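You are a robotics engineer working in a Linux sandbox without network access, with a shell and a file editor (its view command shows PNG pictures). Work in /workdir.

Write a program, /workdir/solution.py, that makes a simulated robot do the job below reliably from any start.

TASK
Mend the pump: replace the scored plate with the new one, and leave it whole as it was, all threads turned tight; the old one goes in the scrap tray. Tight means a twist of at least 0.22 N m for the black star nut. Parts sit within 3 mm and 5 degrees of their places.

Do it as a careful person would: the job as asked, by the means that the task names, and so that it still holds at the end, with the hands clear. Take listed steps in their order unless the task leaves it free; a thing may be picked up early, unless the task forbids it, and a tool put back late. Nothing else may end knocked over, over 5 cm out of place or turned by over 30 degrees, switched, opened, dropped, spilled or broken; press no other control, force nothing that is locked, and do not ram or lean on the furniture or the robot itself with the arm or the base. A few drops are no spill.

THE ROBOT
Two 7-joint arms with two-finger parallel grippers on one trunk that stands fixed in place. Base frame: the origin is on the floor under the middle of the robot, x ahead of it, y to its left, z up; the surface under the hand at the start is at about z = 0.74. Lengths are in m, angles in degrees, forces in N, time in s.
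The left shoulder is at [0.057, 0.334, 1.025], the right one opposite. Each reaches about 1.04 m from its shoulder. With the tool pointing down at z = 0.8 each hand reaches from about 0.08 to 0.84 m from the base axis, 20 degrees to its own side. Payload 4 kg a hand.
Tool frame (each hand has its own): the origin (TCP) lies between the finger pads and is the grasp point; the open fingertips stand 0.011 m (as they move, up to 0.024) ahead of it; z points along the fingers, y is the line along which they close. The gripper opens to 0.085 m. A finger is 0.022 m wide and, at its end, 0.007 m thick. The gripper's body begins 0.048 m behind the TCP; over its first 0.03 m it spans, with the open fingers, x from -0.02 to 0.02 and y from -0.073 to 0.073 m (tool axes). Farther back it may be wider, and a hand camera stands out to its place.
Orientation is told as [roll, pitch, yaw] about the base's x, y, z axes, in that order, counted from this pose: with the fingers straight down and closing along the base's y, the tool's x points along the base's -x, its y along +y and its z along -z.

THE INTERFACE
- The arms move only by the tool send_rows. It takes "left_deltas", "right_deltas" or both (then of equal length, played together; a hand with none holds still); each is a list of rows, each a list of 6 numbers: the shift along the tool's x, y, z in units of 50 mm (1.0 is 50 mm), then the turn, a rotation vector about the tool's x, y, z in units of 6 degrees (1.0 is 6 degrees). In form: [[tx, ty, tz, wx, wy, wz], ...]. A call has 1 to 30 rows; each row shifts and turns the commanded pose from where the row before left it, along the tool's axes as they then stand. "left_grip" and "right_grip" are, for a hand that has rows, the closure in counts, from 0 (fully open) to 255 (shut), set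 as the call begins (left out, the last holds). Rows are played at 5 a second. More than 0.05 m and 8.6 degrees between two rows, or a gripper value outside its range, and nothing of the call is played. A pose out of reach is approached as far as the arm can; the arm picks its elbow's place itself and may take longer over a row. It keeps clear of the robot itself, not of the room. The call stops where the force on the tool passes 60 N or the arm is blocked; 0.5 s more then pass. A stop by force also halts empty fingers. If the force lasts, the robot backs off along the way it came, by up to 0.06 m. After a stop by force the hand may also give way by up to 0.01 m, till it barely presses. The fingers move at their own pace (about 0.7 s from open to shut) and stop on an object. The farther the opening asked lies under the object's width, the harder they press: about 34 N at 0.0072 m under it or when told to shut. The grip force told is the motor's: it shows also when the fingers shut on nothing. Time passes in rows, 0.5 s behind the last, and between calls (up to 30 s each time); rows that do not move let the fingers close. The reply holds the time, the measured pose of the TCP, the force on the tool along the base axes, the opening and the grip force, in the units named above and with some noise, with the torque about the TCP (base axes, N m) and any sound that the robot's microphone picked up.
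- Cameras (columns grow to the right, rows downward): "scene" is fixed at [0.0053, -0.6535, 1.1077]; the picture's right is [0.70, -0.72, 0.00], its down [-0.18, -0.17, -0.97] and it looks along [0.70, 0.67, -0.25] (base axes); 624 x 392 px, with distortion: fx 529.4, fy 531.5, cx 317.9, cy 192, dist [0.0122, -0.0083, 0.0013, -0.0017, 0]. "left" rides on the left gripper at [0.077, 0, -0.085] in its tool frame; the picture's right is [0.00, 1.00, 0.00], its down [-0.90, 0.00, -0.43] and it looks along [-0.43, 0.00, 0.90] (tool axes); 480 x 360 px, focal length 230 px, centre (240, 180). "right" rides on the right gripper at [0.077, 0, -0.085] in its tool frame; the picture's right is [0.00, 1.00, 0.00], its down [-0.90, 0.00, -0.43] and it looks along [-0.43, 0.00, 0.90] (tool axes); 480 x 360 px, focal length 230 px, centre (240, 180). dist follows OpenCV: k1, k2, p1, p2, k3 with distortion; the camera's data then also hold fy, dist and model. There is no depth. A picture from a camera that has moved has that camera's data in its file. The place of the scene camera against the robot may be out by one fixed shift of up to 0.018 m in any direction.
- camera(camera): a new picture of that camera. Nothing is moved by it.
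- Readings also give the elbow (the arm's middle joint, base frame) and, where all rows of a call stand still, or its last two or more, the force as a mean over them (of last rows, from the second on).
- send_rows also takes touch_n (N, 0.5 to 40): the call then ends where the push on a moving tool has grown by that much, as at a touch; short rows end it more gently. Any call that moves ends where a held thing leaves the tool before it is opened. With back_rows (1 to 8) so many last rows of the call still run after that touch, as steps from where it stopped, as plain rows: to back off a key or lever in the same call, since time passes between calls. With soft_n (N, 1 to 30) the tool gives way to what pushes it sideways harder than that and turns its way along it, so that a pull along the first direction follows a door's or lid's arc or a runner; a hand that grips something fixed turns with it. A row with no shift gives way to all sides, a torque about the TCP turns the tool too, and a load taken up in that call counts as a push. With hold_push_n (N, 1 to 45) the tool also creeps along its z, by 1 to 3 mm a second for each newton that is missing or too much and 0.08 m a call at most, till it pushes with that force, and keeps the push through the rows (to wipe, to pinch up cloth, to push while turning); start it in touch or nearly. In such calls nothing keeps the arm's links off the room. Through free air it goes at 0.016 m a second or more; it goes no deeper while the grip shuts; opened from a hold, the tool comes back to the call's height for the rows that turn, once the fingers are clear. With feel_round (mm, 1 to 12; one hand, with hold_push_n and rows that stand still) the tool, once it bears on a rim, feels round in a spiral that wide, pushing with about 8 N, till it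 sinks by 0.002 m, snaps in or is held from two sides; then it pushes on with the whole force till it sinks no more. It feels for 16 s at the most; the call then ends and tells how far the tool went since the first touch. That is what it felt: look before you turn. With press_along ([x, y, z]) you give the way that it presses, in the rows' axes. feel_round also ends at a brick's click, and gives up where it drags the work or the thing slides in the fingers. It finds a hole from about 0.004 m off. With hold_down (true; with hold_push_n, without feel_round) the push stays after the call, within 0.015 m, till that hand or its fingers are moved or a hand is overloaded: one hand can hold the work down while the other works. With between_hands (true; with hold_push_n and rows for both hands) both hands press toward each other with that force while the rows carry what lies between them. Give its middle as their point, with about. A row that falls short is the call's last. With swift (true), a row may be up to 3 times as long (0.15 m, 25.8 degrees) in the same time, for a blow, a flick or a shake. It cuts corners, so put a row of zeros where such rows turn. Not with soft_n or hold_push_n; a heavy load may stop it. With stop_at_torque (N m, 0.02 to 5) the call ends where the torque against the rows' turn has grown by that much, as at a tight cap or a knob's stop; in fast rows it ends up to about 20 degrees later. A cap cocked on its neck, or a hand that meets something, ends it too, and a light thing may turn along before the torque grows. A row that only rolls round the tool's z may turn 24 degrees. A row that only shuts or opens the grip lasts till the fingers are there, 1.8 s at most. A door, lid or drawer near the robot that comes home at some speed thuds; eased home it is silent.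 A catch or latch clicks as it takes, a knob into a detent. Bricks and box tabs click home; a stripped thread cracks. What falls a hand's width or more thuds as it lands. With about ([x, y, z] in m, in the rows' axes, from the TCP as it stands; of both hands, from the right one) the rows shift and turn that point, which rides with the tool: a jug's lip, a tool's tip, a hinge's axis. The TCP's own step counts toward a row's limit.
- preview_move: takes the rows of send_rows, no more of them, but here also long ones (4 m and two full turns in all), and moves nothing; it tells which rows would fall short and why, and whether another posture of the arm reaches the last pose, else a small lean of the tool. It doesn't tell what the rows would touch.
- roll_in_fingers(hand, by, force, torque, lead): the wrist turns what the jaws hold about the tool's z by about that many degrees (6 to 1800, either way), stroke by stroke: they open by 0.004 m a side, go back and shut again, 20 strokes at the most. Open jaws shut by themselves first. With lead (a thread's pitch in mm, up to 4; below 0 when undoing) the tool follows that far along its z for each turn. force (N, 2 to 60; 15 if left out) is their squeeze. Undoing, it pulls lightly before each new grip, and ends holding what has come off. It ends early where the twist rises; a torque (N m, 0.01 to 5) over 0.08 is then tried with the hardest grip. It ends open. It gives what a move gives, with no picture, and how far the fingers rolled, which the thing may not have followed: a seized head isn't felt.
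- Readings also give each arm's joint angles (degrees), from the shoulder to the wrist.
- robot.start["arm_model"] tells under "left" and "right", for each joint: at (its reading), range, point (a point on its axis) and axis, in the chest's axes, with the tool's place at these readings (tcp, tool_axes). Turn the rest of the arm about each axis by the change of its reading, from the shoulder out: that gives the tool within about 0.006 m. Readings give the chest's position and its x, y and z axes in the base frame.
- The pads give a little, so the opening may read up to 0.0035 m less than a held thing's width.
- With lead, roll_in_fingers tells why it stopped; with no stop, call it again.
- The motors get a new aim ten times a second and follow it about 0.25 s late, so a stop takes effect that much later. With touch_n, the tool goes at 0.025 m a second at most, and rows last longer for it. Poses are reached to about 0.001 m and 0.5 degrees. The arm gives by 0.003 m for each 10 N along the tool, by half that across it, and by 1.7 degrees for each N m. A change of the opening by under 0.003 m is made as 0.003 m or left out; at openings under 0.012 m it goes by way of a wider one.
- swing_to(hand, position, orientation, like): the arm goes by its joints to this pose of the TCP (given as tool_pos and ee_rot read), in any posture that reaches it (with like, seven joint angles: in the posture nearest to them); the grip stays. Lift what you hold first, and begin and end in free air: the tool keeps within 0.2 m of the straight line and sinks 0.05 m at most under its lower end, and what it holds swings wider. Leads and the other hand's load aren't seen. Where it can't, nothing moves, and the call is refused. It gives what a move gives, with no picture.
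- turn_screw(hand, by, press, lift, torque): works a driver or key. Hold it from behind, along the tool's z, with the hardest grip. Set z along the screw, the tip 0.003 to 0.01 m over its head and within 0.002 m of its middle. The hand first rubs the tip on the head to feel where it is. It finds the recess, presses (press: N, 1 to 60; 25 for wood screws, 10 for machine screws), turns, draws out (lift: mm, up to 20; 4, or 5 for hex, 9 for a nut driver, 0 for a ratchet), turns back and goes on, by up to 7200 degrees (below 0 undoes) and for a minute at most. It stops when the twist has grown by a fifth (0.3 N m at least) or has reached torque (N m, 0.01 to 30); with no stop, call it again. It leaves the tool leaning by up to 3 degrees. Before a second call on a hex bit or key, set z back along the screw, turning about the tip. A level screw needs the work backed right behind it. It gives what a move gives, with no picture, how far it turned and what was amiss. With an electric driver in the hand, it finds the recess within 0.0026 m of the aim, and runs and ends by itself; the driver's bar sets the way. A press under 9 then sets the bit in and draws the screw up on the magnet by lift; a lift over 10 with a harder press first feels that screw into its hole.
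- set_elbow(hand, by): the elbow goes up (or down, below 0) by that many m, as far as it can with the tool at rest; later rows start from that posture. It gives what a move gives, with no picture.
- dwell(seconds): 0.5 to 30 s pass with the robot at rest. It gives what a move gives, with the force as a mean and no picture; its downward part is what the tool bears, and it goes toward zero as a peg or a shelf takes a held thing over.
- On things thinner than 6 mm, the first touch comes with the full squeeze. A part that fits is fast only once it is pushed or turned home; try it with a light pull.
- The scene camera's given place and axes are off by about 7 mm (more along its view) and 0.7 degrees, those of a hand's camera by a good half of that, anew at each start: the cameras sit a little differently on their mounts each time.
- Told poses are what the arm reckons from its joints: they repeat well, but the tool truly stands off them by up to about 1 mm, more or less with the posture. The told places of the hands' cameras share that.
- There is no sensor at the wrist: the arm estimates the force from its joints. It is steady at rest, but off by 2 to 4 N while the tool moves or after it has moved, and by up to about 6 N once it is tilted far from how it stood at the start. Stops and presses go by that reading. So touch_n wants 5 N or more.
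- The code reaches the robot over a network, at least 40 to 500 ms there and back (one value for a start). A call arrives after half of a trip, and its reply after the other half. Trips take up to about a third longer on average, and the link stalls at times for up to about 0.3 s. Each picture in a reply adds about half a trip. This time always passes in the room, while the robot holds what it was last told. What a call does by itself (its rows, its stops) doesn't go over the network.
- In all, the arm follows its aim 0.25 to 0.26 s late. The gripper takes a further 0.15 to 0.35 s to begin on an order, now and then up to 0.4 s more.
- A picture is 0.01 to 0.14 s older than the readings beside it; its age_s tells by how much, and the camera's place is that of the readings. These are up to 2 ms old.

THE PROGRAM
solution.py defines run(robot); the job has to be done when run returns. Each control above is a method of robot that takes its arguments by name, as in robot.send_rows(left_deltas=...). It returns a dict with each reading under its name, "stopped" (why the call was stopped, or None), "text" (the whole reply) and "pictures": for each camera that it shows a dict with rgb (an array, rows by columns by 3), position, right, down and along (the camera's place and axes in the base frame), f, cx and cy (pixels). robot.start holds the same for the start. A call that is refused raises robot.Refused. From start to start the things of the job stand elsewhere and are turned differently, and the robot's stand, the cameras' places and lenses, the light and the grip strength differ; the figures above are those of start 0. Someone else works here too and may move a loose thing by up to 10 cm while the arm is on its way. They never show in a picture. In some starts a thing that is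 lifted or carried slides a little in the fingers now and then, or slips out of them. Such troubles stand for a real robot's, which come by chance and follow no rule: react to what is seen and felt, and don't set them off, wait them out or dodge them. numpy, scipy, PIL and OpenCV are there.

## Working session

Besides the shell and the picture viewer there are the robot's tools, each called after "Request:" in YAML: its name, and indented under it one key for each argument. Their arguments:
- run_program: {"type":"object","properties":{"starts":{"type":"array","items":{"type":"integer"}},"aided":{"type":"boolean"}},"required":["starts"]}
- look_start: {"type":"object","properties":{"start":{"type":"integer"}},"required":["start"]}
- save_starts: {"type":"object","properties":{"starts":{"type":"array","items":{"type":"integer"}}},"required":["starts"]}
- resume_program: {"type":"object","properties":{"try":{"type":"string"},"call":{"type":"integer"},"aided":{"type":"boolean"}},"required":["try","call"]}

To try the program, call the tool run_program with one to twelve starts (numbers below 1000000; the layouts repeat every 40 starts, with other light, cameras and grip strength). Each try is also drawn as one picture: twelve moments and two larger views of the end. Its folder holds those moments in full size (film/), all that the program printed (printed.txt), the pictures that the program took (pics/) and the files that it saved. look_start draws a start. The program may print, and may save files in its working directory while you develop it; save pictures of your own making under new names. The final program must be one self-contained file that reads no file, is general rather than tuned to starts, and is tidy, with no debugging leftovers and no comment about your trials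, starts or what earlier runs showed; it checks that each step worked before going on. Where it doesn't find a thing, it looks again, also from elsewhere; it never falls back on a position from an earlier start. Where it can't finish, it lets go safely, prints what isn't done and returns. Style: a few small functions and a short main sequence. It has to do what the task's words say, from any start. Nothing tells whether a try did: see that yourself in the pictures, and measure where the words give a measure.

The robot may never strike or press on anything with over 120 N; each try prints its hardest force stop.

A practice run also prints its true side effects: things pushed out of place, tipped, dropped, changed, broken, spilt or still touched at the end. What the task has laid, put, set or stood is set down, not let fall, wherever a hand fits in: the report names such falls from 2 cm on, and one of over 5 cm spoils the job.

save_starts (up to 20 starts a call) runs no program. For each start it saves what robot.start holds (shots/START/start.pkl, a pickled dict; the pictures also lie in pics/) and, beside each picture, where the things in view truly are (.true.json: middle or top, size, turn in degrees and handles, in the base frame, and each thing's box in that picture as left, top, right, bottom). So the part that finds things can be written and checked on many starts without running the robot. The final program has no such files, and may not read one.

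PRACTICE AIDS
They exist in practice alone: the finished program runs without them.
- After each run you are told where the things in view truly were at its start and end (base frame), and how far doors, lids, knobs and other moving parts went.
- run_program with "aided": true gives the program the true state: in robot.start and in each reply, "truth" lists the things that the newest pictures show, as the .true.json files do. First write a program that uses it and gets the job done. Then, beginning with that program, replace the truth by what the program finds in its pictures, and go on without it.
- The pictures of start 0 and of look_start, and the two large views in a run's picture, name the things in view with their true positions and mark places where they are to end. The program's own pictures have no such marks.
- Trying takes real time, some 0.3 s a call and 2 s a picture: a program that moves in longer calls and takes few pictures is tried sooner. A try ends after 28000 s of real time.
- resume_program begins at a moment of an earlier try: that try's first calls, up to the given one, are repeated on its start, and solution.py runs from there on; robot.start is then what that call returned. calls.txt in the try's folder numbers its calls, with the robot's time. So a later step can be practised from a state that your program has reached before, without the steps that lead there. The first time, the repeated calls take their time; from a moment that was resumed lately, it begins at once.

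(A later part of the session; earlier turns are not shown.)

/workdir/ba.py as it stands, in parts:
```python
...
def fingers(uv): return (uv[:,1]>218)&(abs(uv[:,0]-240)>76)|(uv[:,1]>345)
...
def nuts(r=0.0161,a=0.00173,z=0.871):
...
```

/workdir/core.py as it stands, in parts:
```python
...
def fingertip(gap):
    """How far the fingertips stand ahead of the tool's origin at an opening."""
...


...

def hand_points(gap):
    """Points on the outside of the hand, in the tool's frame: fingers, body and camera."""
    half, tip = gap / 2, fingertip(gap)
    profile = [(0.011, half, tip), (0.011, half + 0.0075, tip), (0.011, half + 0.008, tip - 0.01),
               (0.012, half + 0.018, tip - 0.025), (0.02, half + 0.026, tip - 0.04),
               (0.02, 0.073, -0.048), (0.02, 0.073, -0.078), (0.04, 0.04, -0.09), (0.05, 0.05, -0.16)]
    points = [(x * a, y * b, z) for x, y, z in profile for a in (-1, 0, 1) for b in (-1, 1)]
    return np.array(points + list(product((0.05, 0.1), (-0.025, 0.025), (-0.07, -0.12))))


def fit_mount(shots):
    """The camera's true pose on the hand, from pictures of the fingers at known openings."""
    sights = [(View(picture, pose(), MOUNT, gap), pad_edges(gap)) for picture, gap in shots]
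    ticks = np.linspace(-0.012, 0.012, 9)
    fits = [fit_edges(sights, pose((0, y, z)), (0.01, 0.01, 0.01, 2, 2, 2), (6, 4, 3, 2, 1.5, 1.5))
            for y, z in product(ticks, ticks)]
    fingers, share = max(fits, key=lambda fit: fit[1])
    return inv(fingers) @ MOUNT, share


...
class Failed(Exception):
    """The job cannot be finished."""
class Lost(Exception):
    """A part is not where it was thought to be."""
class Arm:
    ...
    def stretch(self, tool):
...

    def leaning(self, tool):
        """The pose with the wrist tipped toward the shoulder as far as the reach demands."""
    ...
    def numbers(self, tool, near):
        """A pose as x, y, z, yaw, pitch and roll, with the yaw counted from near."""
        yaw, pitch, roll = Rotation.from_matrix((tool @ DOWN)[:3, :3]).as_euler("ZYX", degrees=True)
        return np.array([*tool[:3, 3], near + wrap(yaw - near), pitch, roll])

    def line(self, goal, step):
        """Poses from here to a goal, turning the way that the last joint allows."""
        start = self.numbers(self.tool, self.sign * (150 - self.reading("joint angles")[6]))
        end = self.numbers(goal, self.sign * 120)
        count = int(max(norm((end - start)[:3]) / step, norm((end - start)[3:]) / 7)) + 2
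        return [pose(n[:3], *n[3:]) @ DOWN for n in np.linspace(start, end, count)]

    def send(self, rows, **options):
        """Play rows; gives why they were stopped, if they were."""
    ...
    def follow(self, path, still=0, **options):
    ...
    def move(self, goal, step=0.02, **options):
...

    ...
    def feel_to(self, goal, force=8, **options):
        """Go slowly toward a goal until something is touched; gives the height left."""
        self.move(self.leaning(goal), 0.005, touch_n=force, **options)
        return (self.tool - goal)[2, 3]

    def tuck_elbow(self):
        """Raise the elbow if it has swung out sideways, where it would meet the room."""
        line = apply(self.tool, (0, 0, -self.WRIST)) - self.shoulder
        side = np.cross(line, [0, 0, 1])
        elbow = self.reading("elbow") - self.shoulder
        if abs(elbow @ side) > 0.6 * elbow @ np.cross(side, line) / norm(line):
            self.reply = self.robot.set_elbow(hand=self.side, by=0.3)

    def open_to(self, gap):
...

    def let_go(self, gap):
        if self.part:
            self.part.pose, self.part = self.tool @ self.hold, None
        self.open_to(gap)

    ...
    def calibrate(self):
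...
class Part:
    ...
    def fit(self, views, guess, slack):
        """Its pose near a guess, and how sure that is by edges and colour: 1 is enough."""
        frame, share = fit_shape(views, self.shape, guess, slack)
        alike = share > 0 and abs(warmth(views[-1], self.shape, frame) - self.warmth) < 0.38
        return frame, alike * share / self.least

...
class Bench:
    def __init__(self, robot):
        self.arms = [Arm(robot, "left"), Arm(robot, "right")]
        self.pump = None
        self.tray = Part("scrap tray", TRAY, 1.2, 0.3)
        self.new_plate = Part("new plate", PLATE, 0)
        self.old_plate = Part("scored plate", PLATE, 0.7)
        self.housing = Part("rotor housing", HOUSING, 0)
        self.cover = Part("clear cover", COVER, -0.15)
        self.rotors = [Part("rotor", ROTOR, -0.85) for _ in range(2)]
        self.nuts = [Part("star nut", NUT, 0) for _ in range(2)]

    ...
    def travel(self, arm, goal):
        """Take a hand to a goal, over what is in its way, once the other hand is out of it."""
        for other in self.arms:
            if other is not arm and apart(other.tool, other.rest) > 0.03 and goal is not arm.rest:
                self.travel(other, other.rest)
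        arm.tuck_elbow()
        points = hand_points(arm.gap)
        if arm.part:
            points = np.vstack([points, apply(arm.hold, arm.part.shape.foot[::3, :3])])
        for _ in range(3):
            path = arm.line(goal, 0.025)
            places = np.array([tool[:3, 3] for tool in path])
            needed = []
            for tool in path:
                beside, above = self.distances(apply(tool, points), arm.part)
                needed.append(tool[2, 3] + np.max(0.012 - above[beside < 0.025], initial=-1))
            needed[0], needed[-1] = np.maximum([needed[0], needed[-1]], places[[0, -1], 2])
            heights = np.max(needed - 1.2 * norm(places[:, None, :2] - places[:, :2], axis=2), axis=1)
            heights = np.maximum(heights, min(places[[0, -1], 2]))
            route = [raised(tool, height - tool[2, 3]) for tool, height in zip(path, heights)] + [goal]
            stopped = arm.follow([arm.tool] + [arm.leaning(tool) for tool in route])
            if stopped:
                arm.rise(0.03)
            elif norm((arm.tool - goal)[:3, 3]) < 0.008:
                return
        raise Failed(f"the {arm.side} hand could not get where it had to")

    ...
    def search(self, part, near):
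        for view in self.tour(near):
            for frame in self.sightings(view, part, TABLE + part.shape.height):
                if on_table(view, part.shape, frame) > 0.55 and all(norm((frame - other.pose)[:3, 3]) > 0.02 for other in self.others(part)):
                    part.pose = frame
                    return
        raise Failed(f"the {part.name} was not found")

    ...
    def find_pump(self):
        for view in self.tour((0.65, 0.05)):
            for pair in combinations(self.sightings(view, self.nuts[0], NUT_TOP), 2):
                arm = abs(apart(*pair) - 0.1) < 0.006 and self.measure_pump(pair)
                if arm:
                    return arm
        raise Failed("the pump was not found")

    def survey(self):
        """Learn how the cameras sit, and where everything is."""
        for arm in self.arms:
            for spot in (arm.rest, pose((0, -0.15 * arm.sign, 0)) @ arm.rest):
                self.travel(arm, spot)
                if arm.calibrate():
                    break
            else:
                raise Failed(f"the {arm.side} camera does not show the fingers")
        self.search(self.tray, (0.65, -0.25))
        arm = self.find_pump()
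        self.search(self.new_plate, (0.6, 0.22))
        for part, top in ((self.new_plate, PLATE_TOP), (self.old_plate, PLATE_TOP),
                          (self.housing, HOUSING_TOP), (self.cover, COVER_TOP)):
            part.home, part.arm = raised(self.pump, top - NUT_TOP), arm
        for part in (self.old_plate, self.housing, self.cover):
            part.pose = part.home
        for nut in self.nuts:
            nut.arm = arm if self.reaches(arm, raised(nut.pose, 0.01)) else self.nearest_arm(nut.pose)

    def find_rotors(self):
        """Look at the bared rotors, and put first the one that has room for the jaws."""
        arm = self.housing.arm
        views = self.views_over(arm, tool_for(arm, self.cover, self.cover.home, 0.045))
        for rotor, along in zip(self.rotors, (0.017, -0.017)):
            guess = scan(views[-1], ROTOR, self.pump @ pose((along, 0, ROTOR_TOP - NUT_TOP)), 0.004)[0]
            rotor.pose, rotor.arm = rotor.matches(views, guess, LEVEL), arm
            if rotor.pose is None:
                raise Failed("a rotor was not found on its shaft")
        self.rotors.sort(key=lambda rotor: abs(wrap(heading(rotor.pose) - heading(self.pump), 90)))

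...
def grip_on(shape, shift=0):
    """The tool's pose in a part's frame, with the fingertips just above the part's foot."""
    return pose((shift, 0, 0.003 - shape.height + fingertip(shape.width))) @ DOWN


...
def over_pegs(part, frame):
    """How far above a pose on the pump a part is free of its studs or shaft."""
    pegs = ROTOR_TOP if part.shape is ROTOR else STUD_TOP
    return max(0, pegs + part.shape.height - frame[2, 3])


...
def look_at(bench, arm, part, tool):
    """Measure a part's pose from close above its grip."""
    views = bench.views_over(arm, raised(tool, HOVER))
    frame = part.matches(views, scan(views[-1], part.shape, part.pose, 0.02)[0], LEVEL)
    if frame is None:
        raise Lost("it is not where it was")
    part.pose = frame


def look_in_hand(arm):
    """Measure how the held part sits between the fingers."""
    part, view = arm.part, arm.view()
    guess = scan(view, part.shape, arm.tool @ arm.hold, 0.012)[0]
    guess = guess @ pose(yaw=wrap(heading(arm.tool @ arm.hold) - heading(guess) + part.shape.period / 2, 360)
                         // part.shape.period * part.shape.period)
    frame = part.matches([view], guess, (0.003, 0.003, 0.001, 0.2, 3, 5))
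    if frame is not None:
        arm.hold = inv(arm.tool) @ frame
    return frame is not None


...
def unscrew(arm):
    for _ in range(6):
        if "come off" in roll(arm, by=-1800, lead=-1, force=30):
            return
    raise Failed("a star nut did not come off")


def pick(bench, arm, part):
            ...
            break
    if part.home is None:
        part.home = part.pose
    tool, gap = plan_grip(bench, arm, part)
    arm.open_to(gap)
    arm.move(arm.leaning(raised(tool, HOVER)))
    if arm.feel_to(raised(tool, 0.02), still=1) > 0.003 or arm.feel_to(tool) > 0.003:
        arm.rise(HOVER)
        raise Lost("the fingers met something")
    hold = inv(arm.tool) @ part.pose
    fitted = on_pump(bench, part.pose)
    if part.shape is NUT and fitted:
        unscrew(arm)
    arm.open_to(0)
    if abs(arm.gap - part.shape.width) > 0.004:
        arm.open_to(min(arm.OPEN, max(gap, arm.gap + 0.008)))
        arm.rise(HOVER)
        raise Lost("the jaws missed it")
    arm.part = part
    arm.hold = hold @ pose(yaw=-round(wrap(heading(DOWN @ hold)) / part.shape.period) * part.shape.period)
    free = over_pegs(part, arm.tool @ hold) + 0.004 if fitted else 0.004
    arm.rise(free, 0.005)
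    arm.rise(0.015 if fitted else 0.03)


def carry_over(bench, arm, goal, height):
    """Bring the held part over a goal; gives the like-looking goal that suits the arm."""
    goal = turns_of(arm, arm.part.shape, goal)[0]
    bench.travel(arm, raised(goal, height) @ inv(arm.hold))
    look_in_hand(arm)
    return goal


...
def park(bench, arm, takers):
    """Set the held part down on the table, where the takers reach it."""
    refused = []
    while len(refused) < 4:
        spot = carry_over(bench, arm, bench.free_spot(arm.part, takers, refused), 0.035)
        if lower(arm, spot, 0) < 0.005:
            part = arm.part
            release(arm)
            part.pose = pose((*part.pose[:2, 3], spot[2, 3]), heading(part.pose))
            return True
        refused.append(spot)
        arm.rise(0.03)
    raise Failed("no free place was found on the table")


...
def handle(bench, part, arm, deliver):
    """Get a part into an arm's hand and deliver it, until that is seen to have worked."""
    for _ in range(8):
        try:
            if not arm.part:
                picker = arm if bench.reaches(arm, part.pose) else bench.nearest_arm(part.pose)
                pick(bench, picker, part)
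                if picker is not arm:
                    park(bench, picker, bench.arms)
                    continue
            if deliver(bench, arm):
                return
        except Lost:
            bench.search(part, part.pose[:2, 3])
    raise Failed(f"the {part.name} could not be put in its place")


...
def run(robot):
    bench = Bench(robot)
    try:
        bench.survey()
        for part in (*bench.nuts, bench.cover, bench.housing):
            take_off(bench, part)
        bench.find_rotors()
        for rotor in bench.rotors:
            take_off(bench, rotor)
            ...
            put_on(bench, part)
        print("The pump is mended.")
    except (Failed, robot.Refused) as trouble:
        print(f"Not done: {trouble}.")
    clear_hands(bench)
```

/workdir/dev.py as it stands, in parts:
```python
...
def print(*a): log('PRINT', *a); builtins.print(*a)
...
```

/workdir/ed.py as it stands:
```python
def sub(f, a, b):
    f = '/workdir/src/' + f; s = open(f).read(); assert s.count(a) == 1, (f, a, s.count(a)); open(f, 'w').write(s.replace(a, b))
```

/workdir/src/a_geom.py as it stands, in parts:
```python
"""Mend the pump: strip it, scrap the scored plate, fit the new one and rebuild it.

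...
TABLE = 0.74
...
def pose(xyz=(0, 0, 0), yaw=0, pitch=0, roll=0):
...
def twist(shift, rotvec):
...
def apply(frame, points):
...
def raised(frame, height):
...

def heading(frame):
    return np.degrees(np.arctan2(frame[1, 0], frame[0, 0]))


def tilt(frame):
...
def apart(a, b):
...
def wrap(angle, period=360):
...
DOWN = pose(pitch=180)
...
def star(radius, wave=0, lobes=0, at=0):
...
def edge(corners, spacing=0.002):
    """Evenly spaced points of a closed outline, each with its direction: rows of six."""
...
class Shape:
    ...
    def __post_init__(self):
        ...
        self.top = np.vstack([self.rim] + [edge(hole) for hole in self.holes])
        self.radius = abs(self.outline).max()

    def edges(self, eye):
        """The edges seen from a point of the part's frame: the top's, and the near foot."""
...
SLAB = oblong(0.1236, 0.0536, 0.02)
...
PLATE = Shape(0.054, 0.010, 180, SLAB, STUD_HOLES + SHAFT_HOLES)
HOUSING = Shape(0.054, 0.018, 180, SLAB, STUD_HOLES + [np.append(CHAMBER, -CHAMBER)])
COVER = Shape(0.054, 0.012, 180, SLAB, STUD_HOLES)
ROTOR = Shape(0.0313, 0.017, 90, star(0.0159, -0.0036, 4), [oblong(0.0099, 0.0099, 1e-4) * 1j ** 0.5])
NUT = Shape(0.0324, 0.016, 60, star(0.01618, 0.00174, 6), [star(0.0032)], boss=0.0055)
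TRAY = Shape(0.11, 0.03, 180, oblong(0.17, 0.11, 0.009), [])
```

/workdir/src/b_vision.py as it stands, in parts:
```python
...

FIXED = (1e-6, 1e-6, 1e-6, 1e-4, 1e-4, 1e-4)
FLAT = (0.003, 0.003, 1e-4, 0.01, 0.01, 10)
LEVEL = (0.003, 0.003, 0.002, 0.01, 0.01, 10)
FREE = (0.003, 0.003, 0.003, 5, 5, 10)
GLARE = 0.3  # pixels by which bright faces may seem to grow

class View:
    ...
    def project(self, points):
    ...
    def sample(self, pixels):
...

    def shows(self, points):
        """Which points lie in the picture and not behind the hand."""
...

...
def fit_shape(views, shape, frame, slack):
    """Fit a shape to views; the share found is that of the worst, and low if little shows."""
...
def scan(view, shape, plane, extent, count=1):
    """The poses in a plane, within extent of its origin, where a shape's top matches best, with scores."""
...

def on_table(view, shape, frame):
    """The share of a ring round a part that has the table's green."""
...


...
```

View /workdir/v/a.png

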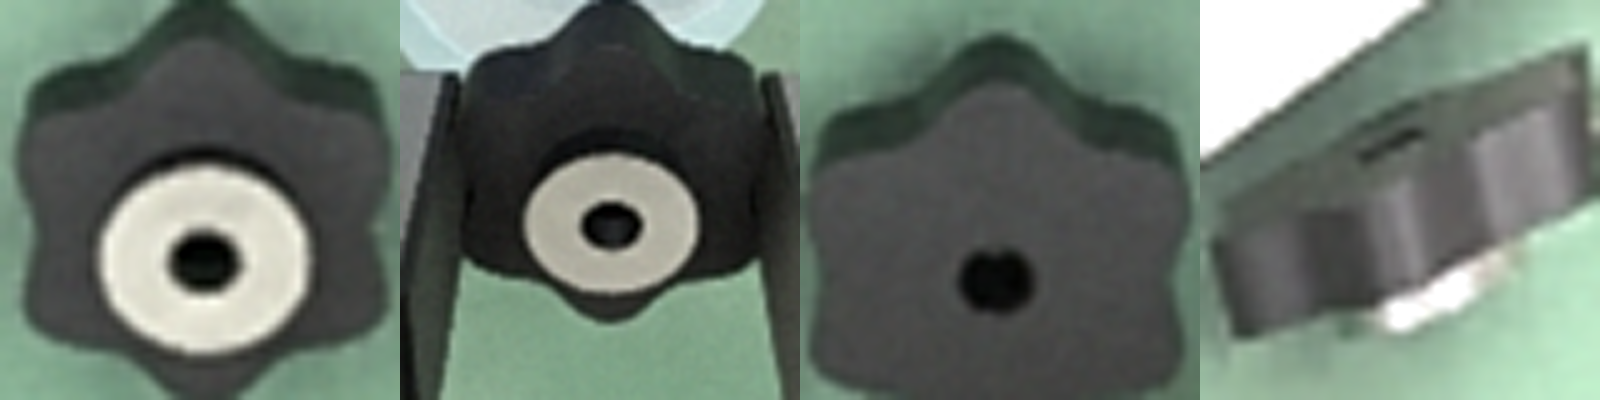

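```bash
cd /workdir && mkdir -p old && cp -r src old/src_ctx3a && python3 - <<'EOF'
from ed import sub
import re
# ---------------- geometry
sub('a_geom.py', '''def heading(frame):''', '''def level(frame):
    return pose(frame[:3, 3], heading(frame))


def heading(frame):''')
sub('a_geom.py', '''        self.radius = abs(self.outline).max()
''', '''        self.radius = abs(self.outline).max()
        self.core = (self.rim + self.foot)[::4, :3] * [0.35, 0.35, 0.5]
''')
# ---------------- vision
sub('b_vision.py', "FREE = (0.003, 0.003, 0.003, 5, 5, 10)\n", "FREE = (0.003, 0.003, 0.006, 10, 10, 10)\nHELD = (0.003, 0.003, 0.001, 0.2, 3, 5)\n")
sub('b_vision.py', "FIXED = (", "# How freely a fit may shift a pose along, and turn it about, its own axes.\nFIXED = (")
sub('b_vision.py', '''    def shows(self, points):''', '''    def colours(self, points):
        return self.sample(self.project(points)[None])[0]

    def facing(self, height):
        """The level plane at a height, with its origin where the camera looks."""
        return pose((*apply(self.eye, (0, -0.03, 0.3))[:2], height))

    def shows(self, points):''')
s = open('src/b_vision.py').read()
s = s[:s.index('def on_table(')] + '''def leaning_planes(middle, slope, eye, extent, rise):
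    """Planes of one slope that fill a box round a point, and whose face an eye can see."""
    sine, cosine = np.sin(np.radians(slope)), np.cos(np.radians(slope))
    span = extent * sine + rise * cosine
    for turn, shift in product(np.linspace(0, 360, 1 + int(18 * sine), endpoint=False), np.arange(-span, span, 0.011)):
        plane = pose(middle, turn, slope) @ pose((0, 0, shift))
        seen_from = (inv(plane) @ eye)[:3, 3]
        if seen_from[2] > 0.25 * norm(seen_from):
            yield plane


def is_green(colours):
    return colours[..., 0] + colours[..., 2] < 1.88 * colours[..., 1]


def on_table(view, shape, frame):
    """Whether most of a ring round a part has the table's green."""
    ring = apply(frame, shape.foot[:, :3] + (0.004 + shape.height) * np.cross(shape.rim[:, 3:], [0, 0, 1]))
    return np.mean(is_green(view.colours(ring)) & view.shows(ring)) > 0.5


def warmth(view, shape, frame):
    """The logarithm of red over blue on a part's top, just inside its rim."""
    inner = apply(frame, shape.rim[:, :3] + 0.003 * np.cross([0, 0, 1], shape.rim[:, 3:]))
    red, _, blue = np.median(view.colours(inner[view.shows(inner)]), axis=0)
    return np.log((abs(red) + 3) / (abs(blue) + 3))


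def shows_boss(view, frame):
    """Whether the face of a nut that a view shows has the bright steel boss on it."""
    boss, rim = (np.median(view.colours(apply(frame, edge(star(radius))[:, :3] + [0, 0, height])))
                 for radius, height in ((0.006, NUT.boss), (0.013, 0)))
    return boss > 1.5 * rim + 10


def slab_kind(views, frame):
    """Which of the parts with the same outline has the holes that are seen."""
    return max((PLATE, HOUSING, COVER),
               key=lambda shape: len(shape.top) * (fit_shape(views, shape, frame, LEVEL)[1] - 0.5))
'''
open('src/b_vision.py', 'w').write(s)
# ---------------- hand
s = open('src/c_hand.py').read()
a, b = s.index('def hand_points('), s.index('def fit_mount(')
s = s[:a] + '''def hand_points(gap):
    """Points on the outside of the hand, in the tool's frame: fingers, body and camera."""
    half, tip = gap / 2, fingertip(gap)
    profile = [(0.011, half, tip), (0.011, half + 0.0075, tip), (0.011, half + 0.008, tip - 0.012),
               (0.013, half + 0.018, tip - 0.028), (0.014, half + 0.031, tip - 0.056),
               (0.02, 0.058 + half / 3, -0.085), (0.04, 0.043, -0.095), (0.05, 0.05, -0.17)]
    side = np.vstack([np.linspace(a, b, 4) for a, b in zip(profile, profile[1:])])
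    body = np.vstack([side * [x, y, 1] for x in (-1, -0.4, 0.4, 1) for y in (-1, 1)])
    palm = product((-0.02, 0, 0.02), np.linspace(-0.04, 0.04, 7), [-0.048])
    camera = product((0.05, 0.075, 0.1), (-0.025, 0, 0.025), (-0.07, -0.12))
    return np.vstack([body, list(palm), list(camera)])


''' + s[b:]
open('src/c_hand.py', 'w').write(s)
# ---------------- arm
sub('d_arm.py', '''        """A pose as x, y, z, yaw, pitch and roll, with the yaw counted from near."""
        yaw, pitch, roll = Rotation.from_matrix((tool @ DOWN)[:3, :3]).as_euler("ZYX", degrees=True)
        return np.array([*tool[:3, 3], near + wrap(yaw - near), pitch, roll])
''', '''        """A pose as x, y, z, its lean about x and y, and its yaw counted from near."""
        turn = Rotation.from_matrix((tool @ DOWN)[:3, :3])
        yaw = 2 * np.degrees(np.arctan2(*turn.as_quat()[2:]))
        lean = (turn * Rotation.from_euler("z", -yaw, degrees=True)).as_rotvec(degrees=True)
        return np.array([*tool[:3, 3], *lean[:2], near + wrap(yaw - near)])
''')
sub('d_arm.py', "return [pose(n[:3], *n[3:]) @ DOWN for n in np.linspace(start, end, count)]",
    "return [twist(n[:3], np.radians([*n[3:5], 0])) @ pose(yaw=n[5]) @ DOWN for n in np.linspace(start, end, count)]")
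sub('d_arm.py', '''        if abs(elbow @ side) > 0.6 * elbow @ np.cross(side, line) / norm(line):
            self.reply = self.robot.set_elbow(hand=self.side, by=0.3)
''', '''        if norm(line) > 0.6 and abs(elbow @ side) > 0.7 * elbow @ np.cross(side, line) / norm(line):
            self.reply = self.robot.set_elbow(hand=self.side, by=0.3)

    def unwind(self):
        """Swing back into the usual posture, high over the bench, when a joint is at its end."""
        self.rise(max(0, 0.98 - self.tool[2, 3]))
        self.reply = self.robot.swing_to(hand=self.side, position=[0.52, 0.22 * self.sign, 1.0],
                                         orientation=[0, 0, 60 * self.sign], like=[0, 30, 0, 80, 0, 70, 90])
''')
sub('d_arm.py', '''        self.move(self.leaning(goal), 0.005, touch_n=force, **options)
        return (self.tool - goal)[2, 3]
''', '''        self.move(self.leaning(goal), 0.005, touch_n=force, **options)
        return (self.tool - goal)[2, 3]

    def back_off(self, way):
        self.move(self.leaning(self.tool @ pose((0, 0, -way))), 0.01)
''')
sub('d_arm.py', '''    def let_go(self, gap):''', '''    def shut_on(self, part, hold):
        """Shut the jaws; tells whether they hold the part, and opens them a little if not."""
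        self.open_to(0)
        if abs(self.gap - part.shape.width - 0.001) < 0.0045:
            self.part, self.hold = part, hold
        else:
            self.open_to(max(self.gap, part.shape.width) + 0.008)
        return self.part is part

    def let_go(self, gap):''')
EOF
cat > src/e_bench.py <<'EOF'


# ---------------------------------------------------------------- the bench and what lies on it

PLATE_TOP, HOUSING_TOP, COVER_TOP, NUT_TOP = TABLE + np.array([0.085, 0.103, 0.115, 0.131])
ROTOR_TOP, STUD_TOP, TRAY_FLOOR = TABLE + np.array([0.102, 0.123, 0.004])
# Things as upright boxes: the middle's x and y, half the length and width, and the height.
PUMP_BOXES = [(0.025, 0, 0.102, 0.058, 0.013), (0, 0, 0.066, 0.038, 0.052), (0, 0, 0.062, 0.027, 0.075),
              (0.095, 0, 0.032, 0.02, 0.055), (0, 0, 0.01, 0.05, 0.07),
              (0.05, 0, 0.005, 0.005, 0.123), (-0.05, 0, 0.005, 0.005, 0.123),
              (0.017, 0, 0.006, 0.006, 0.102), (-0.017, 0, 0.006, 0.006, 0.102)]
TRAY_BOXES = [(0, 0, 0.085, 0.055, 0.004), (0, 0.054, 0.085, 0.002, 0.03), (0, -0.054, 0.085, 0.002, 0.03),
              (0.084, 0, 0.002, 0.055, 0.03), (-0.084, 0, 0.002, 0.055, 0.03)]
# Tool places for a look over the bench, for the left arm: position, yaw and pitch.
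STATIONS = [((0.63, 0.06, 1.0), 0, -15), ((0.63, 0.28, 1.0), 0, -15), ((0.47, 0.08, 0.97), 0, 15),
            ((0.47, 0.36, 0.97), 0, 15), ((0.7, 0.2, 0.97), 90, 0), ((0.62, 0.42, 0.97), 60, 0)]
HOVER = 0.04


@dataclass(eq=False)
class Part:
    name: str
    shape: Shape
    warmth: float = -0.1
    least: float = 0.5       # the share of its edges that has to be seen
    pose: np.ndarray = None
    inverted: bool = False   # a nut with its boss up
    home: np.ndarray = None  # its pose in the whole pump
    arm: Arm = None          # the arm that fits it there

    def fit(self, views, guess, slack):
        """Its pose near a guess, and how sure that is by edges and colour: 1 is enough."""
        frame, share = fit_shape(views, self.shape, guess, slack)
        alike = share > 0 and abs(warmth(views[-1], self.shape, frame) - self.warmth) < 0.45
        return frame, alike * share / self.least

    def boxes(self):
        if self.shape is TRAY:
            return [(level(self.pose), *box) for box in TRAY_BOXES]
        return [(level(self.pose), 0, 0, *self.shape.rim[:, :2].max(axis=0), self.pose[2, 3] - TABLE)]

    def on_pegs(self):
        """Whether it is on the studs or shaft where it belongs."""
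        return (self.home is not None and apart(self.pose, self.home) < 0.004 and tilt(self.pose) < 8
                and self.pose[2, 3] > self.home[2, 3] - 0.004 and not self.inverted)

    def seated(self):
        turn = wrap(heading(self.pose) - heading(self.home), self.shape.period)
        return (self.on_pegs() and abs((self.pose - self.home)[2, 3]) < 0.003 and tilt(self.pose) < 5
                and (self.shape is NUT or abs(turn) < 5))

    def on_table(self):
        return self.pose[2, 3] < TABLE + self.shape.height + 0.003 and tilt(self.pose) < 4


def turns_of(arm, shape, frame):
    """The like-looking turns of a part's frame, the handiest for an arm first."""
    frames = [frame @ pose(yaw=turn) for turn in np.arange(0, 360, shape.period)]
    return sorted(frames, key=lambda turned: abs(wrap(heading(turned) - 70 * arm.sign)))


def grip_on(shape):
    """The tool's pose in a part's frame, with the fingertips just above the part's foot."""
    return pose((0, 0, 0.003 - shape.height + fingertip(shape.width))) @ DOWN


def tool_for(arm, shape, frame):
    return turns_of(arm, shape, frame)[0] @ grip_on(shape)


class Bench:
    """What is known of the things on the table, and the moves of the hands among them."""

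    def __init__(self, robot):
        self.arms = [Arm(robot, "left"), Arm(robot, "right")]
        self.pump = None
        self.tray = Part("scrap tray", TRAY, 1.2, 0.25)
        self.new_plate = Part("new plate", PLATE)
        self.old_plate = Part("scored plate", PLATE, 0.8)
        self.housing = Part("rotor housing", HOUSING)
        self.cover = Part("clear cover", COVER)
        self.rotors = [Part("rotor", ROTOR, -0.9) for _ in range(2)]
        self.nuts = [Part("star nut", NUT) for _ in range(2)]

    def others(self, part):
        parts = [self.tray, self.new_plate, self.old_plate, self.housing, self.cover, *self.rotors, *self.nuts]
        return [other for other in parts if other is not part and other.pose is not None]

    def other_arm(self, arm):
        return self.arms[arm is self.arms[0]]

    def nearest_arm(self, frame):
        return self.arms[int(frame[1, 3] < 0)]

    def reaches(self, arm, frame):
        return (arm.stretch(pose(frame[:3, 3] + [0, 0, 0.03]) @ DOWN) < arm.REACH
                and apart(frame, self.other_arm(arm).rest) > 0.27)

    def boxes(self, part):
        pump = [] if self.pump is None else [(self.pump, *box) for box in PUMP_BOXES]
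        return pump + [box for other in self.others(part) for box in other.boxes()]

    def distances(self, points, part):
        """How far points are beside, and how far above, the table and each thing but the part."""
        beside, above = [np.full(len(points), -1.0)], [points[:, 2] - TABLE]
        for frame, x, y, length, width, height in self.boxes(part):
            outside = abs(apply(inv(frame), points)[:, :2] - [x, y]) - [length, width]
            beside.append(norm(np.maximum(outside, 0), axis=1) + np.minimum(outside.max(axis=1), 0))
            above.append(points[:, 2] - TABLE - height)
        return np.array(beside), np.array(above)

    def room(self, points, part):
        """How far each point is from the nearest thing but the part; below 0 inside one."""
        return np.maximum(*self.distances(points, part)).min(axis=0)

    def elbow_room(self, part, frame):
        """How far a part would be beside the nearest thing, seen from above."""
        return self.distances(apply(frame, part.shape.rim[::3, :3]), part)[0][1:].min()

    def clear_height(self, points, tool, part):
        """The least height of a tool at which the points that it carries clear everything."""
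        beside, above = self.distances(apply(tool, points), part)
        return tool[2, 3] + np.max(0.012 - above[beside < 0.018])

    def travel(self, arm, goal):
        """Take a hand to a goal, over what is in its way, once the other hand is out of it."""
        other = self.other_arm(arm)
        if apart(other.tool, other.rest) > 0.03 and goal is not arm.rest:
            self.travel(other, other.rest)
        arm.tuck_elbow()
        points = hand_points(arm.gap)
        if arm.part:
            points = np.vstack([points, apply(arm.hold, arm.part.shape.foot[::3, :3])])
        for attempt in range(4):
            path = arm.line(goal, 0.025)
            places = np.array([tool[:3, 3] for tool in path])
            needed = np.array([self.clear_height(points, tool, arm.part) for tool in path])
            needed[[0, -1]] = np.maximum(needed, places[:, 2])[[0, -1]]
            heights = np.max(needed - 1.2 * norm(places[:, None, :2] - places[:, :2], axis=2), axis=1)
            heights = np.maximum(heights, min(places[[0, -1], 2]))
            route = [raised(tool, height - tool[2, 3]) for tool, height in zip(path, heights)] + [goal]
            if arm.follow([arm.tool] + [arm.leaning(tool) for tool in route]):
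                arm.rise(0.03)
            elif norm((arm.tool - goal)[:3, 3]) < 0.008:
                return
            elif attempt == 1:
                arm.unwind()
        raise Failed(f"the {arm.side} hand could not get where it had to")

    def views_over(self, arm, tool):
        """Two views for a close look: from a little aside, then from the pose or as near as is safe."""
        arm.open_to(arm.OPEN)
        aside = (arm.shoulder - tool[:3, 3]) * [1, 1, 0]
        views = []
        for stop in (pose(0.05 * aside / norm(aside) + [0, 0, 0.04]) @ tool, tool):
            lack = self.clear_height(hand_points(arm.OPEN), arm.leaning(stop), None) - stop[2, 3]
            self.travel(arm, raised(stop, max(0, lack)))
            views.append(arm.view())
        return views

    def tour(self, near):
        """Views of the bench, beginning with those closest to a place."""
        first = self.nearest_arm(near)
        for arm in (first, self.other_arm(first)):
            stops = [pose((x, y * arm.sign, z), yaw * arm.sign, pitch) @ DOWN for (x, y, z), yaw, pitch in STATIONS]
            for tool in sorted(stops, key=lambda stop: apart(stop, near)):
                self.travel(arm, tool)
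                arm.open_to(arm.OPEN)
                yield arm.view()

    def free_spot(self, part, arms, refused):
        """A roomy place on the table in front of the pump that the given arms reach."""
        front = pose((*self.pump[:2, 3], TABLE + part.shape.height))
        handy = front @ pose((-0.2, 0.14 * np.mean([arm.sign for arm in arms]), 0))
        spots = [front @ pose((x, y, 0), 90) for x in np.arange(-0.29, -0.06, 0.02) for y in np.arange(-0.4, 0.41, 0.02)]
        spots = [spot for spot in spots if all(self.reaches(arm, raised(spot, 0.1)) for arm in arms)
                 and all(apart(spot, other) > 0.08 for other in refused)]
        return max(spots, key=lambda spot: min(self.elbow_room(part, spot), 0.06) - 0.08 * apart(spot, handy))


# ---------------------------------------------------------------- finding the parts

def unclaimed(bench, part, frame):
    """Whether a part could be at a pose: not where another thing is."""
    return np.median(bench.room(apply(frame, part.shape.core), part)) > 0


def recognise(bench, part, views, guesses):
    """Fit a part to close views from some guesses, and note its pose if it is there."""
    fits = []
    for guess in guesses:
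        if tilt(guess) < 8:
            fits.append(part.fit(views, level(guess), LEVEL))
        for seen in (views[-1:], views, views):
            guess, sure = part.fit(seen, guess, FREE)
        fits.append((guess, 0.88 * sure))
    for frame, sure in sorted(fits, key=lambda fit: -fit[1]):
        loose_slab = part.shape.outline is SLAB and frame[2, 3] < PLATE_TOP - 0.02
        if sure > 1 and unclaimed(bench, part, frame) and not (loose_slab and slab_kind(views, frame) is not part.shape):
            part.pose, part.inverted = frame, part.shape is NUT and shows_boss(views[-1], frame)
            return True
    return False


def look(bench, arm, part, guess, tool=None):
    """Measure a part from close above its grip; tells whether it is near the guess."""
    tool = tool_for(arm, part.shape, level(guess)) if tool is None else tool
    views = bench.views_over(arm, raised(tool, 0.12 if part.shape is TRAY else HOVER))
    return recognise(bench, part, views, [guess, scan(views[-1], part.shape, guess, 0.02)[0][0]])


def inspect(bench, part, place):
    """Look from several sides for a part that lies, leans or stands near a place."""
    arm = bench.nearest_arm(place)
    top = bench.clear_height(apply(pose(), edge(star(0.04))[:, :3]), place, part) + 0.025
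    middle, rise = (*place[:2, 3], (TABLE + top) / 2), (top - TABLE) / 2
    for yaw in (60, 0, 120):
        views = bench.views_over(arm, pose((*place[:2, 3], top + 0.06), yaw * arm.sign) @ DOWN @ pose((0.04, 0, 0)))
        for slopes in ((0, 15), (30, 45, 65, 90)):
            found = [scan(views[-1], part.shape, plane, max(0.045, rise))[0] for slope in slopes
                     for plane in leaning_planes(middle, slope, views[-1].eye, 0.045, rise)]
            found = [frame for frame, _ in sorted(found, key=lambda hit: -hit[1]) if unclaimed(bench, part, frame)]
            if recognise(bench, part, views, found[:25]):
                return True
    return False


def sightings(view, part, top):
    """Where a view shows something like a part, level with its top at a height; the likeliest first."""
    fits = [part.fit([view], guess, FLAT) for guess, _ in scan(view, part.shape, view.facing(top), 0.3, 8)]
    return [frame for frame, sure in sorted(fits, key=lambda fit: -fit[1]) if sure > 1.15]


def flat_on_table(bench, view, part):
    return [frame for frame in sightings(view, part, TABLE + part.shape.height)
            if on_table(view, part.shape, frame) and unclaimed(bench, part, frame) and frame[0, 3] < 0.9]


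def strangers(bench, view, part):
    """Places where a view shows something on the table that no known thing explains."""
    known = np.zeros(view.rgb.shape[:2], np.uint8)
    for frame, x, y, length, width, height in bench.boxes(part):
        corners = apply(frame, [(x + a * length, y + b * width, 0) for a, b in product((-1, 1), (-1, 1))])
        corners = np.vstack([corners * [1, 1, 0] + [0, 0, z] for z in (TABLE, TABLE + height)])
        cv2.fillConvexPoly(known, cv2.convexHull(view.project(corners).astype(np.int32)), 1)
    rays = np.dstack([*(np.indices(known.shape)[::-1] - view.centre[:, None, None]) / view.focal, np.ones(known.shape)])
    rays = rays @ view.eye[:3, :3].T
    ground = view.eye[:3, 3] + rays * (TABLE + 0.012 - view.eye[2, 3]) / np.minimum(rays[..., 2:], -0.1)
    odd = ~is_green(cv2.blur(view.rgb, (3, 3))) & (cv2.dilate(known, np.ones((7, 7))) == 0) | ~view.shows(ground)
    count, labels = cv2.connectedComponents(cv2.morphologyEx(odd.astype(np.uint8), cv2.MORPH_OPEN, np.ones((3, 3))))
    patches = [ground[labels == label] for label in range(1, count)]
    return [pose(patch.mean(axis=0)) for patch in patches
            if 50 < len(patch) and view.shows(patch).all() and patch[:, 0].max() < 0.88]


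def follow_knocked(bench, view, part):
    """Keep track of the other parts on the table, which a falling one may have pushed."""
    for other in bench.others(part):
        in_view = view.shows(apply(other.pose, 1.5 * other.shape.rim[:, :3])).all()
        if other.on_table() and in_view and other.fit([view], other.pose, FLAT)[1] < 1:
            near = [frame for frame in flat_on_table(bench, view, other) if apart(frame, other.pose) < 0.12
                    and (other.shape.outline is not SLAB or slab_kind([view], frame) is other.shape)]
            other.pose = near[0] if near else other.pose


def search(bench, part, near):
    """Find a part: flat on the table, or else in any pose wherever it could have fallen."""
    places = []
    for view in bench.tour(near):
        follow_knocked(bench, view, part)
        if any(look(bench, bench.nearest_arm(frame), part, frame) for frame in flat_on_table(bench, view, part)[:2]):
            return
        places += strangers(bench, view, part)
    hides = [other.pose @ pose((x, 0, 0)) for other in bench.others(part) if other.pose[2, 3] < PLATE_TOP - 0.02
             for x in ((-0.04, 0.04) if other is bench.tray else (0,))]
    hides += [] if bench.pump is None else [bench.pump @ pose((x, 0, 0)) for x in (0, -0.05, 0.05, 0.11)]
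    tried = []
    for place in sorted(places, key=lambda place: apart(place, near)) + sorted(hides, key=lambda place: apart(place, near)):
        if len(tried) < 12 and all(apart(place, other) > 0.03 for other in tried):
            tried.append(place)
            if inspect(bench, part, place):
                return
    raise Failed(f"the {part.name} was not found")


def find(bench, part, arm):
    """Make sure where a part is."""
    if not look(bench, arm, part, part.pose):
        search(bench, part, part.pose)


def measure_pump(bench, guesses):
    """Find the pump's pose by a close look at both nuts; gives the arm that looked."""
    def between(a, b):
        return pose((a + b)[:3, 3] / 2, np.degrees(np.arctan2(*(a - b)[1::-1, 3])))
    middle = between(*sorted(guesses, key=lambda guess: guess[1, 3]))
    arm = bench.arms[0] if bench.reaches(bench.arms[0], middle) else bench.nearest_arm(middle)
    views = bench.views_over(arm, raised(turns_of(arm, PLATE, middle)[0], 0.045) @ DOWN)
    fits = [bench.nuts[0].fit(views, scan(views[-1], NUT, guess, 0.012)[0][0], LEVEL) for guess in guesses]
    frames = sorted((frame for frame, sure in fits if sure > 1), key=lambda frame: frame[1, 3])
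    if len(frames) == 2 and abs(apart(*frames) - 0.1) < 0.002:
        bench.pump = between(*frames)
        for nut, frame in zip(bench.nuts, frames):
            nut.pose = nut.home = frame
            nut.arm = arm if bench.reaches(arm, raised(frame, 0.01)) else bench.nearest_arm(frame)
        return arm


def find_pump(bench):
    for view in bench.tour(pose((0.65, 0.05, 0))):
        for pair in combinations(sightings(view, bench.nuts[0], NUT_TOP), 2):
            arm = abs(apart(*pair) - 0.1) < 0.006 and measure_pump(bench, pair)
            if arm:
                return arm
    raise Failed("the pump was not found")


def survey(bench):
    """Learn how the cameras sit, and where everything is."""
    for arm in bench.arms:
        for spot in (arm.rest, pose((0, -0.15 * arm.sign, 0)) @ arm.rest):
            bench.travel(arm, spot)
            if arm.calibrate():
                break
        else:
            raise Failed(f"the {arm.side} camera does not show the fingers")
    arm = find_pump(bench)
    for part, top in ((bench.old_plate, PLATE_TOP), (bench.housing, HOUSING_TOP), (bench.cover, COVER_TOP)):
        part.pose = part.home = raised(bench.pump, top - NUT_TOP)
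        part.arm = arm
    bench.new_plate.home, bench.new_plate.arm = bench.old_plate.home, arm
    search(bench, bench.new_plate, pose((0, 0.2, 0)) @ bench.pump)
    search(bench, bench.tray, pose((0, -0.3, 0)) @ bench.pump)


def find_rotors(bench):
    """Look at the bared rotors, and put first the one that has room for the jaws."""
    arm = bench.housing.arm
    for height in (0.045, 0.07):
        views = bench.views_over(arm, raised(tool_for(arm, COVER, bench.cover.home), height))
        for rotor, along in zip(bench.rotors, (0.017, -0.017)):
            guess, _ = scan(views[-1], ROTOR, bench.pump @ pose((along, 0, ROTOR_TOP - NUT_TOP)), 0.004)[0]
            frame, sure = rotor.fit(views, guess, LEVEL)
            if sure > 1:
                rotor.pose, rotor.home, rotor.arm = frame, frame, arm
        if all(rotor.arm for rotor in bench.rotors):
            bench.rotors.sort(key=lambda rotor: abs(wrap(heading(rotor.pose) - heading(bench.pump), 90)))
            return
    raise Failed("a rotor was not found on its shaft")
EOF
cat > src/f_skills.py <<'EOF'


# ---------------------------------------------------------------- handling the parts

TIGHT = 0.4  # N m at the wrist


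def over_pegs(part, frame):
    """How far above a pose on the pump a part is free of its studs or shaft."""
    pegs = ROTOR_TOP if part.shape is ROTOR else STUD_TOP
    return max(0, pegs + part.shape.height - frame[2, 3])


def behind_pump(bench, points):
    """How far points reach into the space where the leaflet leans."""
    return np.max(points[:, 0] - bench.pump[0, 3] - 0.08 - 0.5 * (points[:, 2] - TABLE), initial=0)


def plan_grip(bench, arm, part):
    """The grip and opening that leave the most room round the hand, and that room."""
    shape = part.shape
    if part.on_pegs():
        return tool_for(arm, shape, part.pose), shape.width + (0.008 if shape is ROTOR else 0.014), 1
    shifts = np.arange(-0.04, 0.041, 0.01) if shape.outline is SLAB else [0]
    options = []
    for (rank, frame), shift, lift, spare in product(enumerate(turns_of(arm, shape, part.pose)), shifts,
                                                     (0, shape.boss or 0.003), (0.016, 0.008)):
        tool = arm.leaning(frame @ pose((shift, 0, lift)) @ grip_on(shape))
        hand = hand_points(shape.width + spare)
        points = apply(tool, np.vstack([hand, hand - [0, 0, 0.02]]))
        beside, above = bench.distances(points, part)
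        room = np.maximum(beside, 3 * above + 0.003).min()
        twisted = abs(wrap(heading(frame) - 120 * arm.sign)) > 145
        merit = (min(room, 0.008) - 0.05 * abs(shift) - 0.5 * lift + 0.1 * spare - 0.0002 * rank
                 - 0.1 * behind_pump(bench, points) - twisted)
        options.append((merit, tool, shape.width + spare, room))
    return max(options, key=lambda option: option[0])[1:]


def drag(bench, arm, part):
    """Press on a part with the shut fingertips and draw it into the open, or off its edge."""
    middle, normal = pose(apply(part.pose, part.shape.core).mean(axis=0)), part.pose[:2, 2]
    rim = apply(part.pose, part.shape.rim[::3, :3])

    def merit(way):
        squeeze = min(bench.room(rim + share * way, part).min() for share in (0.25, 0.5, 0.75, 1))
        return (min(bench.elbow_room(part, pose(way) @ part.pose), 0.03) + 3 * min(squeeze + 0.002, 0)
                + 0.05 * min(abs(way[:2] @ normal) / 0.05, 1) * abs(way[:2] @ normal) / norm(way)
                - 0.05 * norm(way) - 0.3 * behind_pump(bench, rim + way))

    way = max((apply(pose(yaw=turn), (length, 0, 0)) for turn in range(0, 360, 15)
               for length in (0.025, 0.05, 0.08, 0.12)), key=merit)
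    hand = hand_points(0)
    tools = [raised(middle, fingertip(0)) @ pose(yaw=yaw * arm.sign) @ DOWN for yaw in range(0, 241, 15)]
    tool = max(tools, key=lambda tool: min(min(bench.room(apply(pose(share * way) @ tool, hand) + [0, 0, 0.01], part).min()
                                               for share in (0, 1)), 0.01) - 0.1 * behind_pump(bench, apply(tool, hand)))
    above = raised(tool, rim[:, 2].max() - middle[2, 3] + 0.025)
    arm.open_to(0)
    bench.travel(arm, raised(above, max(0, bench.clear_height(hand, above, part) - above[2, 3])))
    arm.feel_to(raised(tool, -0.005), 6)
    arm.move(arm.leaning(pose(way) @ arm.tool), 0.005, hold_push_n=8)
    part.pose = pose(way) @ part.pose


def roll(arm, **options):
    arm.reply = arm.robot.roll_in_fingers(hand=arm.side, **options)
    return arm.reply["stopped"] or ""


def pick(bench, arm, part, tool, gap):
    """Close on a part, undo it if it is a nut on its stud, and lift it clear."""
    arm.open_to(gap)
    bench.travel(arm, tool @ pose((0, 0, -HOVER)))
    if arm.feel_to(tool @ pose((0, 0, -0.02)), still=1) > 0.003 or arm.feel_to(tool) > 0.003:
        raise Lost("the fingers met something")
    hold = inv(arm.tool) @ part.pose
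    hold = hold @ pose(yaw=-round(wrap(heading(DOWN @ hold)) / part.shape.period) * part.shape.period)
    if part.shape is NUT and part.on_pegs():
        if not any("come off" in roll(arm, by=-1800, lead=-1, force=30) for _ in range(6)):
            raise Failed("a star nut did not come off")
    if not arm.shut_on(part, hold):
        raise Lost("the jaws missed it")
    on_pump = apart(part.pose, bench.pump) < 0.07 and part.pose[2, 3] > PLATE_TOP - 0.005
    arm.rise(0.004 + on_pump * over_pegs(part, arm.tool @ hold), 0.005)
    arm.rise(0.015 if on_pump else 0.03)


def turn_over(bench, giver):
    """Pass a nut to the other hand, face to face, which turns it over; gives the hand that has it."""
    part, taker = giver.part, bench.other_arm(giver)

    def facing(arm, side, lean):
        return pose((0.44, side * arm.sign, 0.87), roll=-lean * arm.sign) @ pose(yaw=40 + 40 * arm.sign) @ DOWN

    bench.travel(giver, facing(giver, 0.12, 0))
    giver.move(facing(giver, 0.02, 90), still=2)
    taker.open_to(0.052)
    taker.move(facing(taker, 0.08, 90))
    top = apply(giver.tool @ giver.hold, (0, 0, NUT.boss - NUT.height))
    grip = pose(top - taker.tool[:3, 3]) @ taker.tool @ inv(DOWN) @ grip_on(NUT)
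    taker.move(grip @ pose((0, 0, -0.025)), 0.01, still=2)
    taker.feel_to(grip)
    if taker.shut_on(part, inv(grip_on(NUT))):
        giver.let_go(0.052)
        part.inverted = False
    holder = taker if taker.part else giver
    bench.other_arm(holder).back_off(0.07)
    return holder


def fetch(bench, part, arm):
    """Take a part from wherever it is, with the given arm if that reaches; gives the arm that has it."""
    arm = arm if part.on_pegs() or bench.reaches(arm, part.pose) else bench.nearest_arm(part.pose)
    for _ in range(3 * (tilt(part.pose) < 45)):
        thought = part.pose
        if not look(bench, arm, part, thought, level(plan_grip(bench, arm, part)[0] @ DOWN) @ DOWN):
            raise Lost("it is not where it was")
        if norm((part.pose - thought)[:3, 3]) < 0.008:
            break
    tool, gap, room = plan_grip(bench, arm, part)
    if room < 0.002 or tilt(part.pose) > 45:
        drag(bench, arm, part)
        raise Lost("it had to be moved for a grip")
    pick(bench, arm, part, tool, gap)
    return turn_over(bench, arm) if part.inverted else arm


def holds_squarely(arm):
    off = arm.hold @ grip_on(arm.part.shape)
    return abs(off[0, 3]) < 0.012 and abs(off[2, 3]) < 0.0025 and tilt(off) < 3 and not arm.part.inverted


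def look_in_hand(arm):
    """Measure how the held part sits between the fingers."""
    part, view, thought = arm.part, arm.view(), arm.tool @ arm.hold
    guess, _ = scan(view, part.shape, thought, 0.012)[0]
    turn = heading(inv(thought) @ guess)
    guess = guess @ pose(yaw=wrap(turn, part.shape.period) - turn)
    frame, sure = max((part.fit([view], start, HELD) for start in (thought, guess)), key=lambda fit: fit[1])
    if sure > 1.2:
        arm.hold = inv(arm.tool) @ frame


def carry_over(bench, arm, goal, height):
    """Bring the held part over a goal; gives the like-looking goal that suits the arm."""
    goal = turns_of(arm, arm.part.shape, goal)[0]
    bench.travel(arm, raised(goal, height) @ inv(arm.hold))
    look_in_hand(arm)
    return goal


def lower(arm, goal, stages=()):
    """Lower the held part onto a goal, settling at some heights; gives how far it stays above."""
    tool = goal @ inv(arm.hold)
    if all(arm.feel_to(raised(tool, height), still=2) < 0.003 for height in stages):
        arm.feel_to(raised(tool, -0.008), 6)
    return (arm.tool @ arm.hold - goal)[2, 3]


def release(arm):
    arm.let_go(arm.part.shape.width + 0.009)
    arm.back_off(HOVER)


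def park(bench, arm, takers):
    """Set the held part down on the table, where the takers reach it."""
    part, refused = arm.part, []
    while len(refused) < 4:
        spot = carry_over(bench, arm, bench.free_spot(part, takers, refused), 0.035)
        if lower(arm, spot) < 0.007:
            release(arm)
            part.pose = pose((*part.pose[:2, 3], spot[2, 3]), heading(part.pose))
            return
        refused.append(spot)
        arm.rise(0.03)
    raise Failed("no free place was found on the table")


def lay_in_tray(bench, arm):
    tray = level(bench.tray.pose)
    goal = carry_over(bench, arm, raised(tray, TRAY_FLOOR + PLATE.height - tray[2, 3]), 0.06)
    if lower(arm, goal) < 0.014:
        release(arm)
    else:
        arm.rise(0.06)


def seat(bench, arm):
    """Fit the held part in its place on the pump and look at it there, or else lift it off again."""
    part = arm.part
    free, allowed = over_pegs(part, part.home), 0.0073 if part.shape is NUT else 0.0025
    goal = carry_over(bench, arm, part.home, free + 0.015)
    above = lower(arm, goal, free + np.array([0.008, 0.004, 0.002]))
    for _ in range(4):
        if above > allowed:
            arm.send([[0.0] * 6] * 5, hold_push_n=10, feel_round=2.5)
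            above = (arm.tool @ arm.hold - goal)[2, 3]
    if above > allowed:
        arm.rise(max(0, free - above) + 0.015, 0.005)
        return
    tight = True
    if part.shape is NUT:
        arm.part = None
        tight = any("torque" in roll(arm, by=1800, lead=1, force=20, torque=TIGHT) for _ in range(5))
        arm.back_off(HOVER)
    else:
        release(arm)
    part.pose = goal
    find(bench, part, arm)
    if part.seated() and not tight:
        raise Failed("a star nut did not get tight")


def handle(bench, part, arm, deliver, done):
    """Fetch a part and deliver it with an arm, by way of the table if need be, until that is done."""
    for _ in range(12):
        try:
            holder = fetch(bench, part, arm)
            if deliver and holder is arm and holds_squarely(arm):
                deliver(bench, arm)
            if holder.part:
                park(bench, holder, [holder, arm])
        except Lost:
            for hand in bench.arms:
                if apart(hand.tool, hand.rest) > 0.03:
                    hand.back_off(HOVER)
            search(bench, part, part.pose)
        if done():
            return
    raise Failed(f"the {part.name} could not be put in its place")


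# ---------------------------------------------------------------- the job

def take_off(bench, part):
    handle(bench, part, part.arm, None, part.on_table)


def put_on(bench, part):
    handle(bench, part, part.arm, seat, part.seated)


def scrap(bench, plate):
    arm = bench.nearest_arm(bench.tray.pose)

    def in_tray():
        find(bench, bench.tray, arm)
        if apart(plate.pose, bench.tray.pose) < 0.12:
            find(bench, plate, arm)
        corners = apply(inv(bench.tray.pose) @ plate.pose, PLATE.rim[:, :3])
        return (abs(corners[:, :2]) < [0.086, 0.056]).all() and corners[:, 2].max() < -0.005

    if not bench.reaches(arm, plate.pose):
        handle(bench, plate, plate.arm, lambda bench, holder: park(bench, holder, bench.arms), plate.on_table)
    handle(bench, plate, arm, lay_in_tray, in_tray)


def clear_hands(bench):
    """Set down what is still held, and take both hands away."""
    for arm in sorted(bench.arms, key=lambda arm: -apart(arm.tool, arm.rest)):
        try:
            if arm.part:
                park(bench, arm, [arm])
            bench.travel(arm, arm.rest)
        except (Failed, Lost, arm.robot.Refused) as trouble:
            print(f"The {arm.side} hand is not clear: {trouble}.")


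def run(robot):
    bench = Bench(robot)
    try:
        survey(bench)
        for part in (*bench.nuts, bench.cover, bench.housing):
            take_off(bench, part)
        find_rotors(bench)
        for rotor in bench.rotors:
            take_off(bench, rotor)
        scrap(bench, bench.old_plate)
        for part in (bench.new_plate, *bench.rotors[::-1], bench.housing, bench.cover, *bench.nuts):
            put_on(bench, part)
        print("The pump is mended.")
    except (Failed, robot.Refused) as trouble:
        print(f"Not done: {trouble}.")
    clear_hands(bench)
EOF
./build.sh && wc core.py
```

```text
 1125  6454 51639 core.py
```

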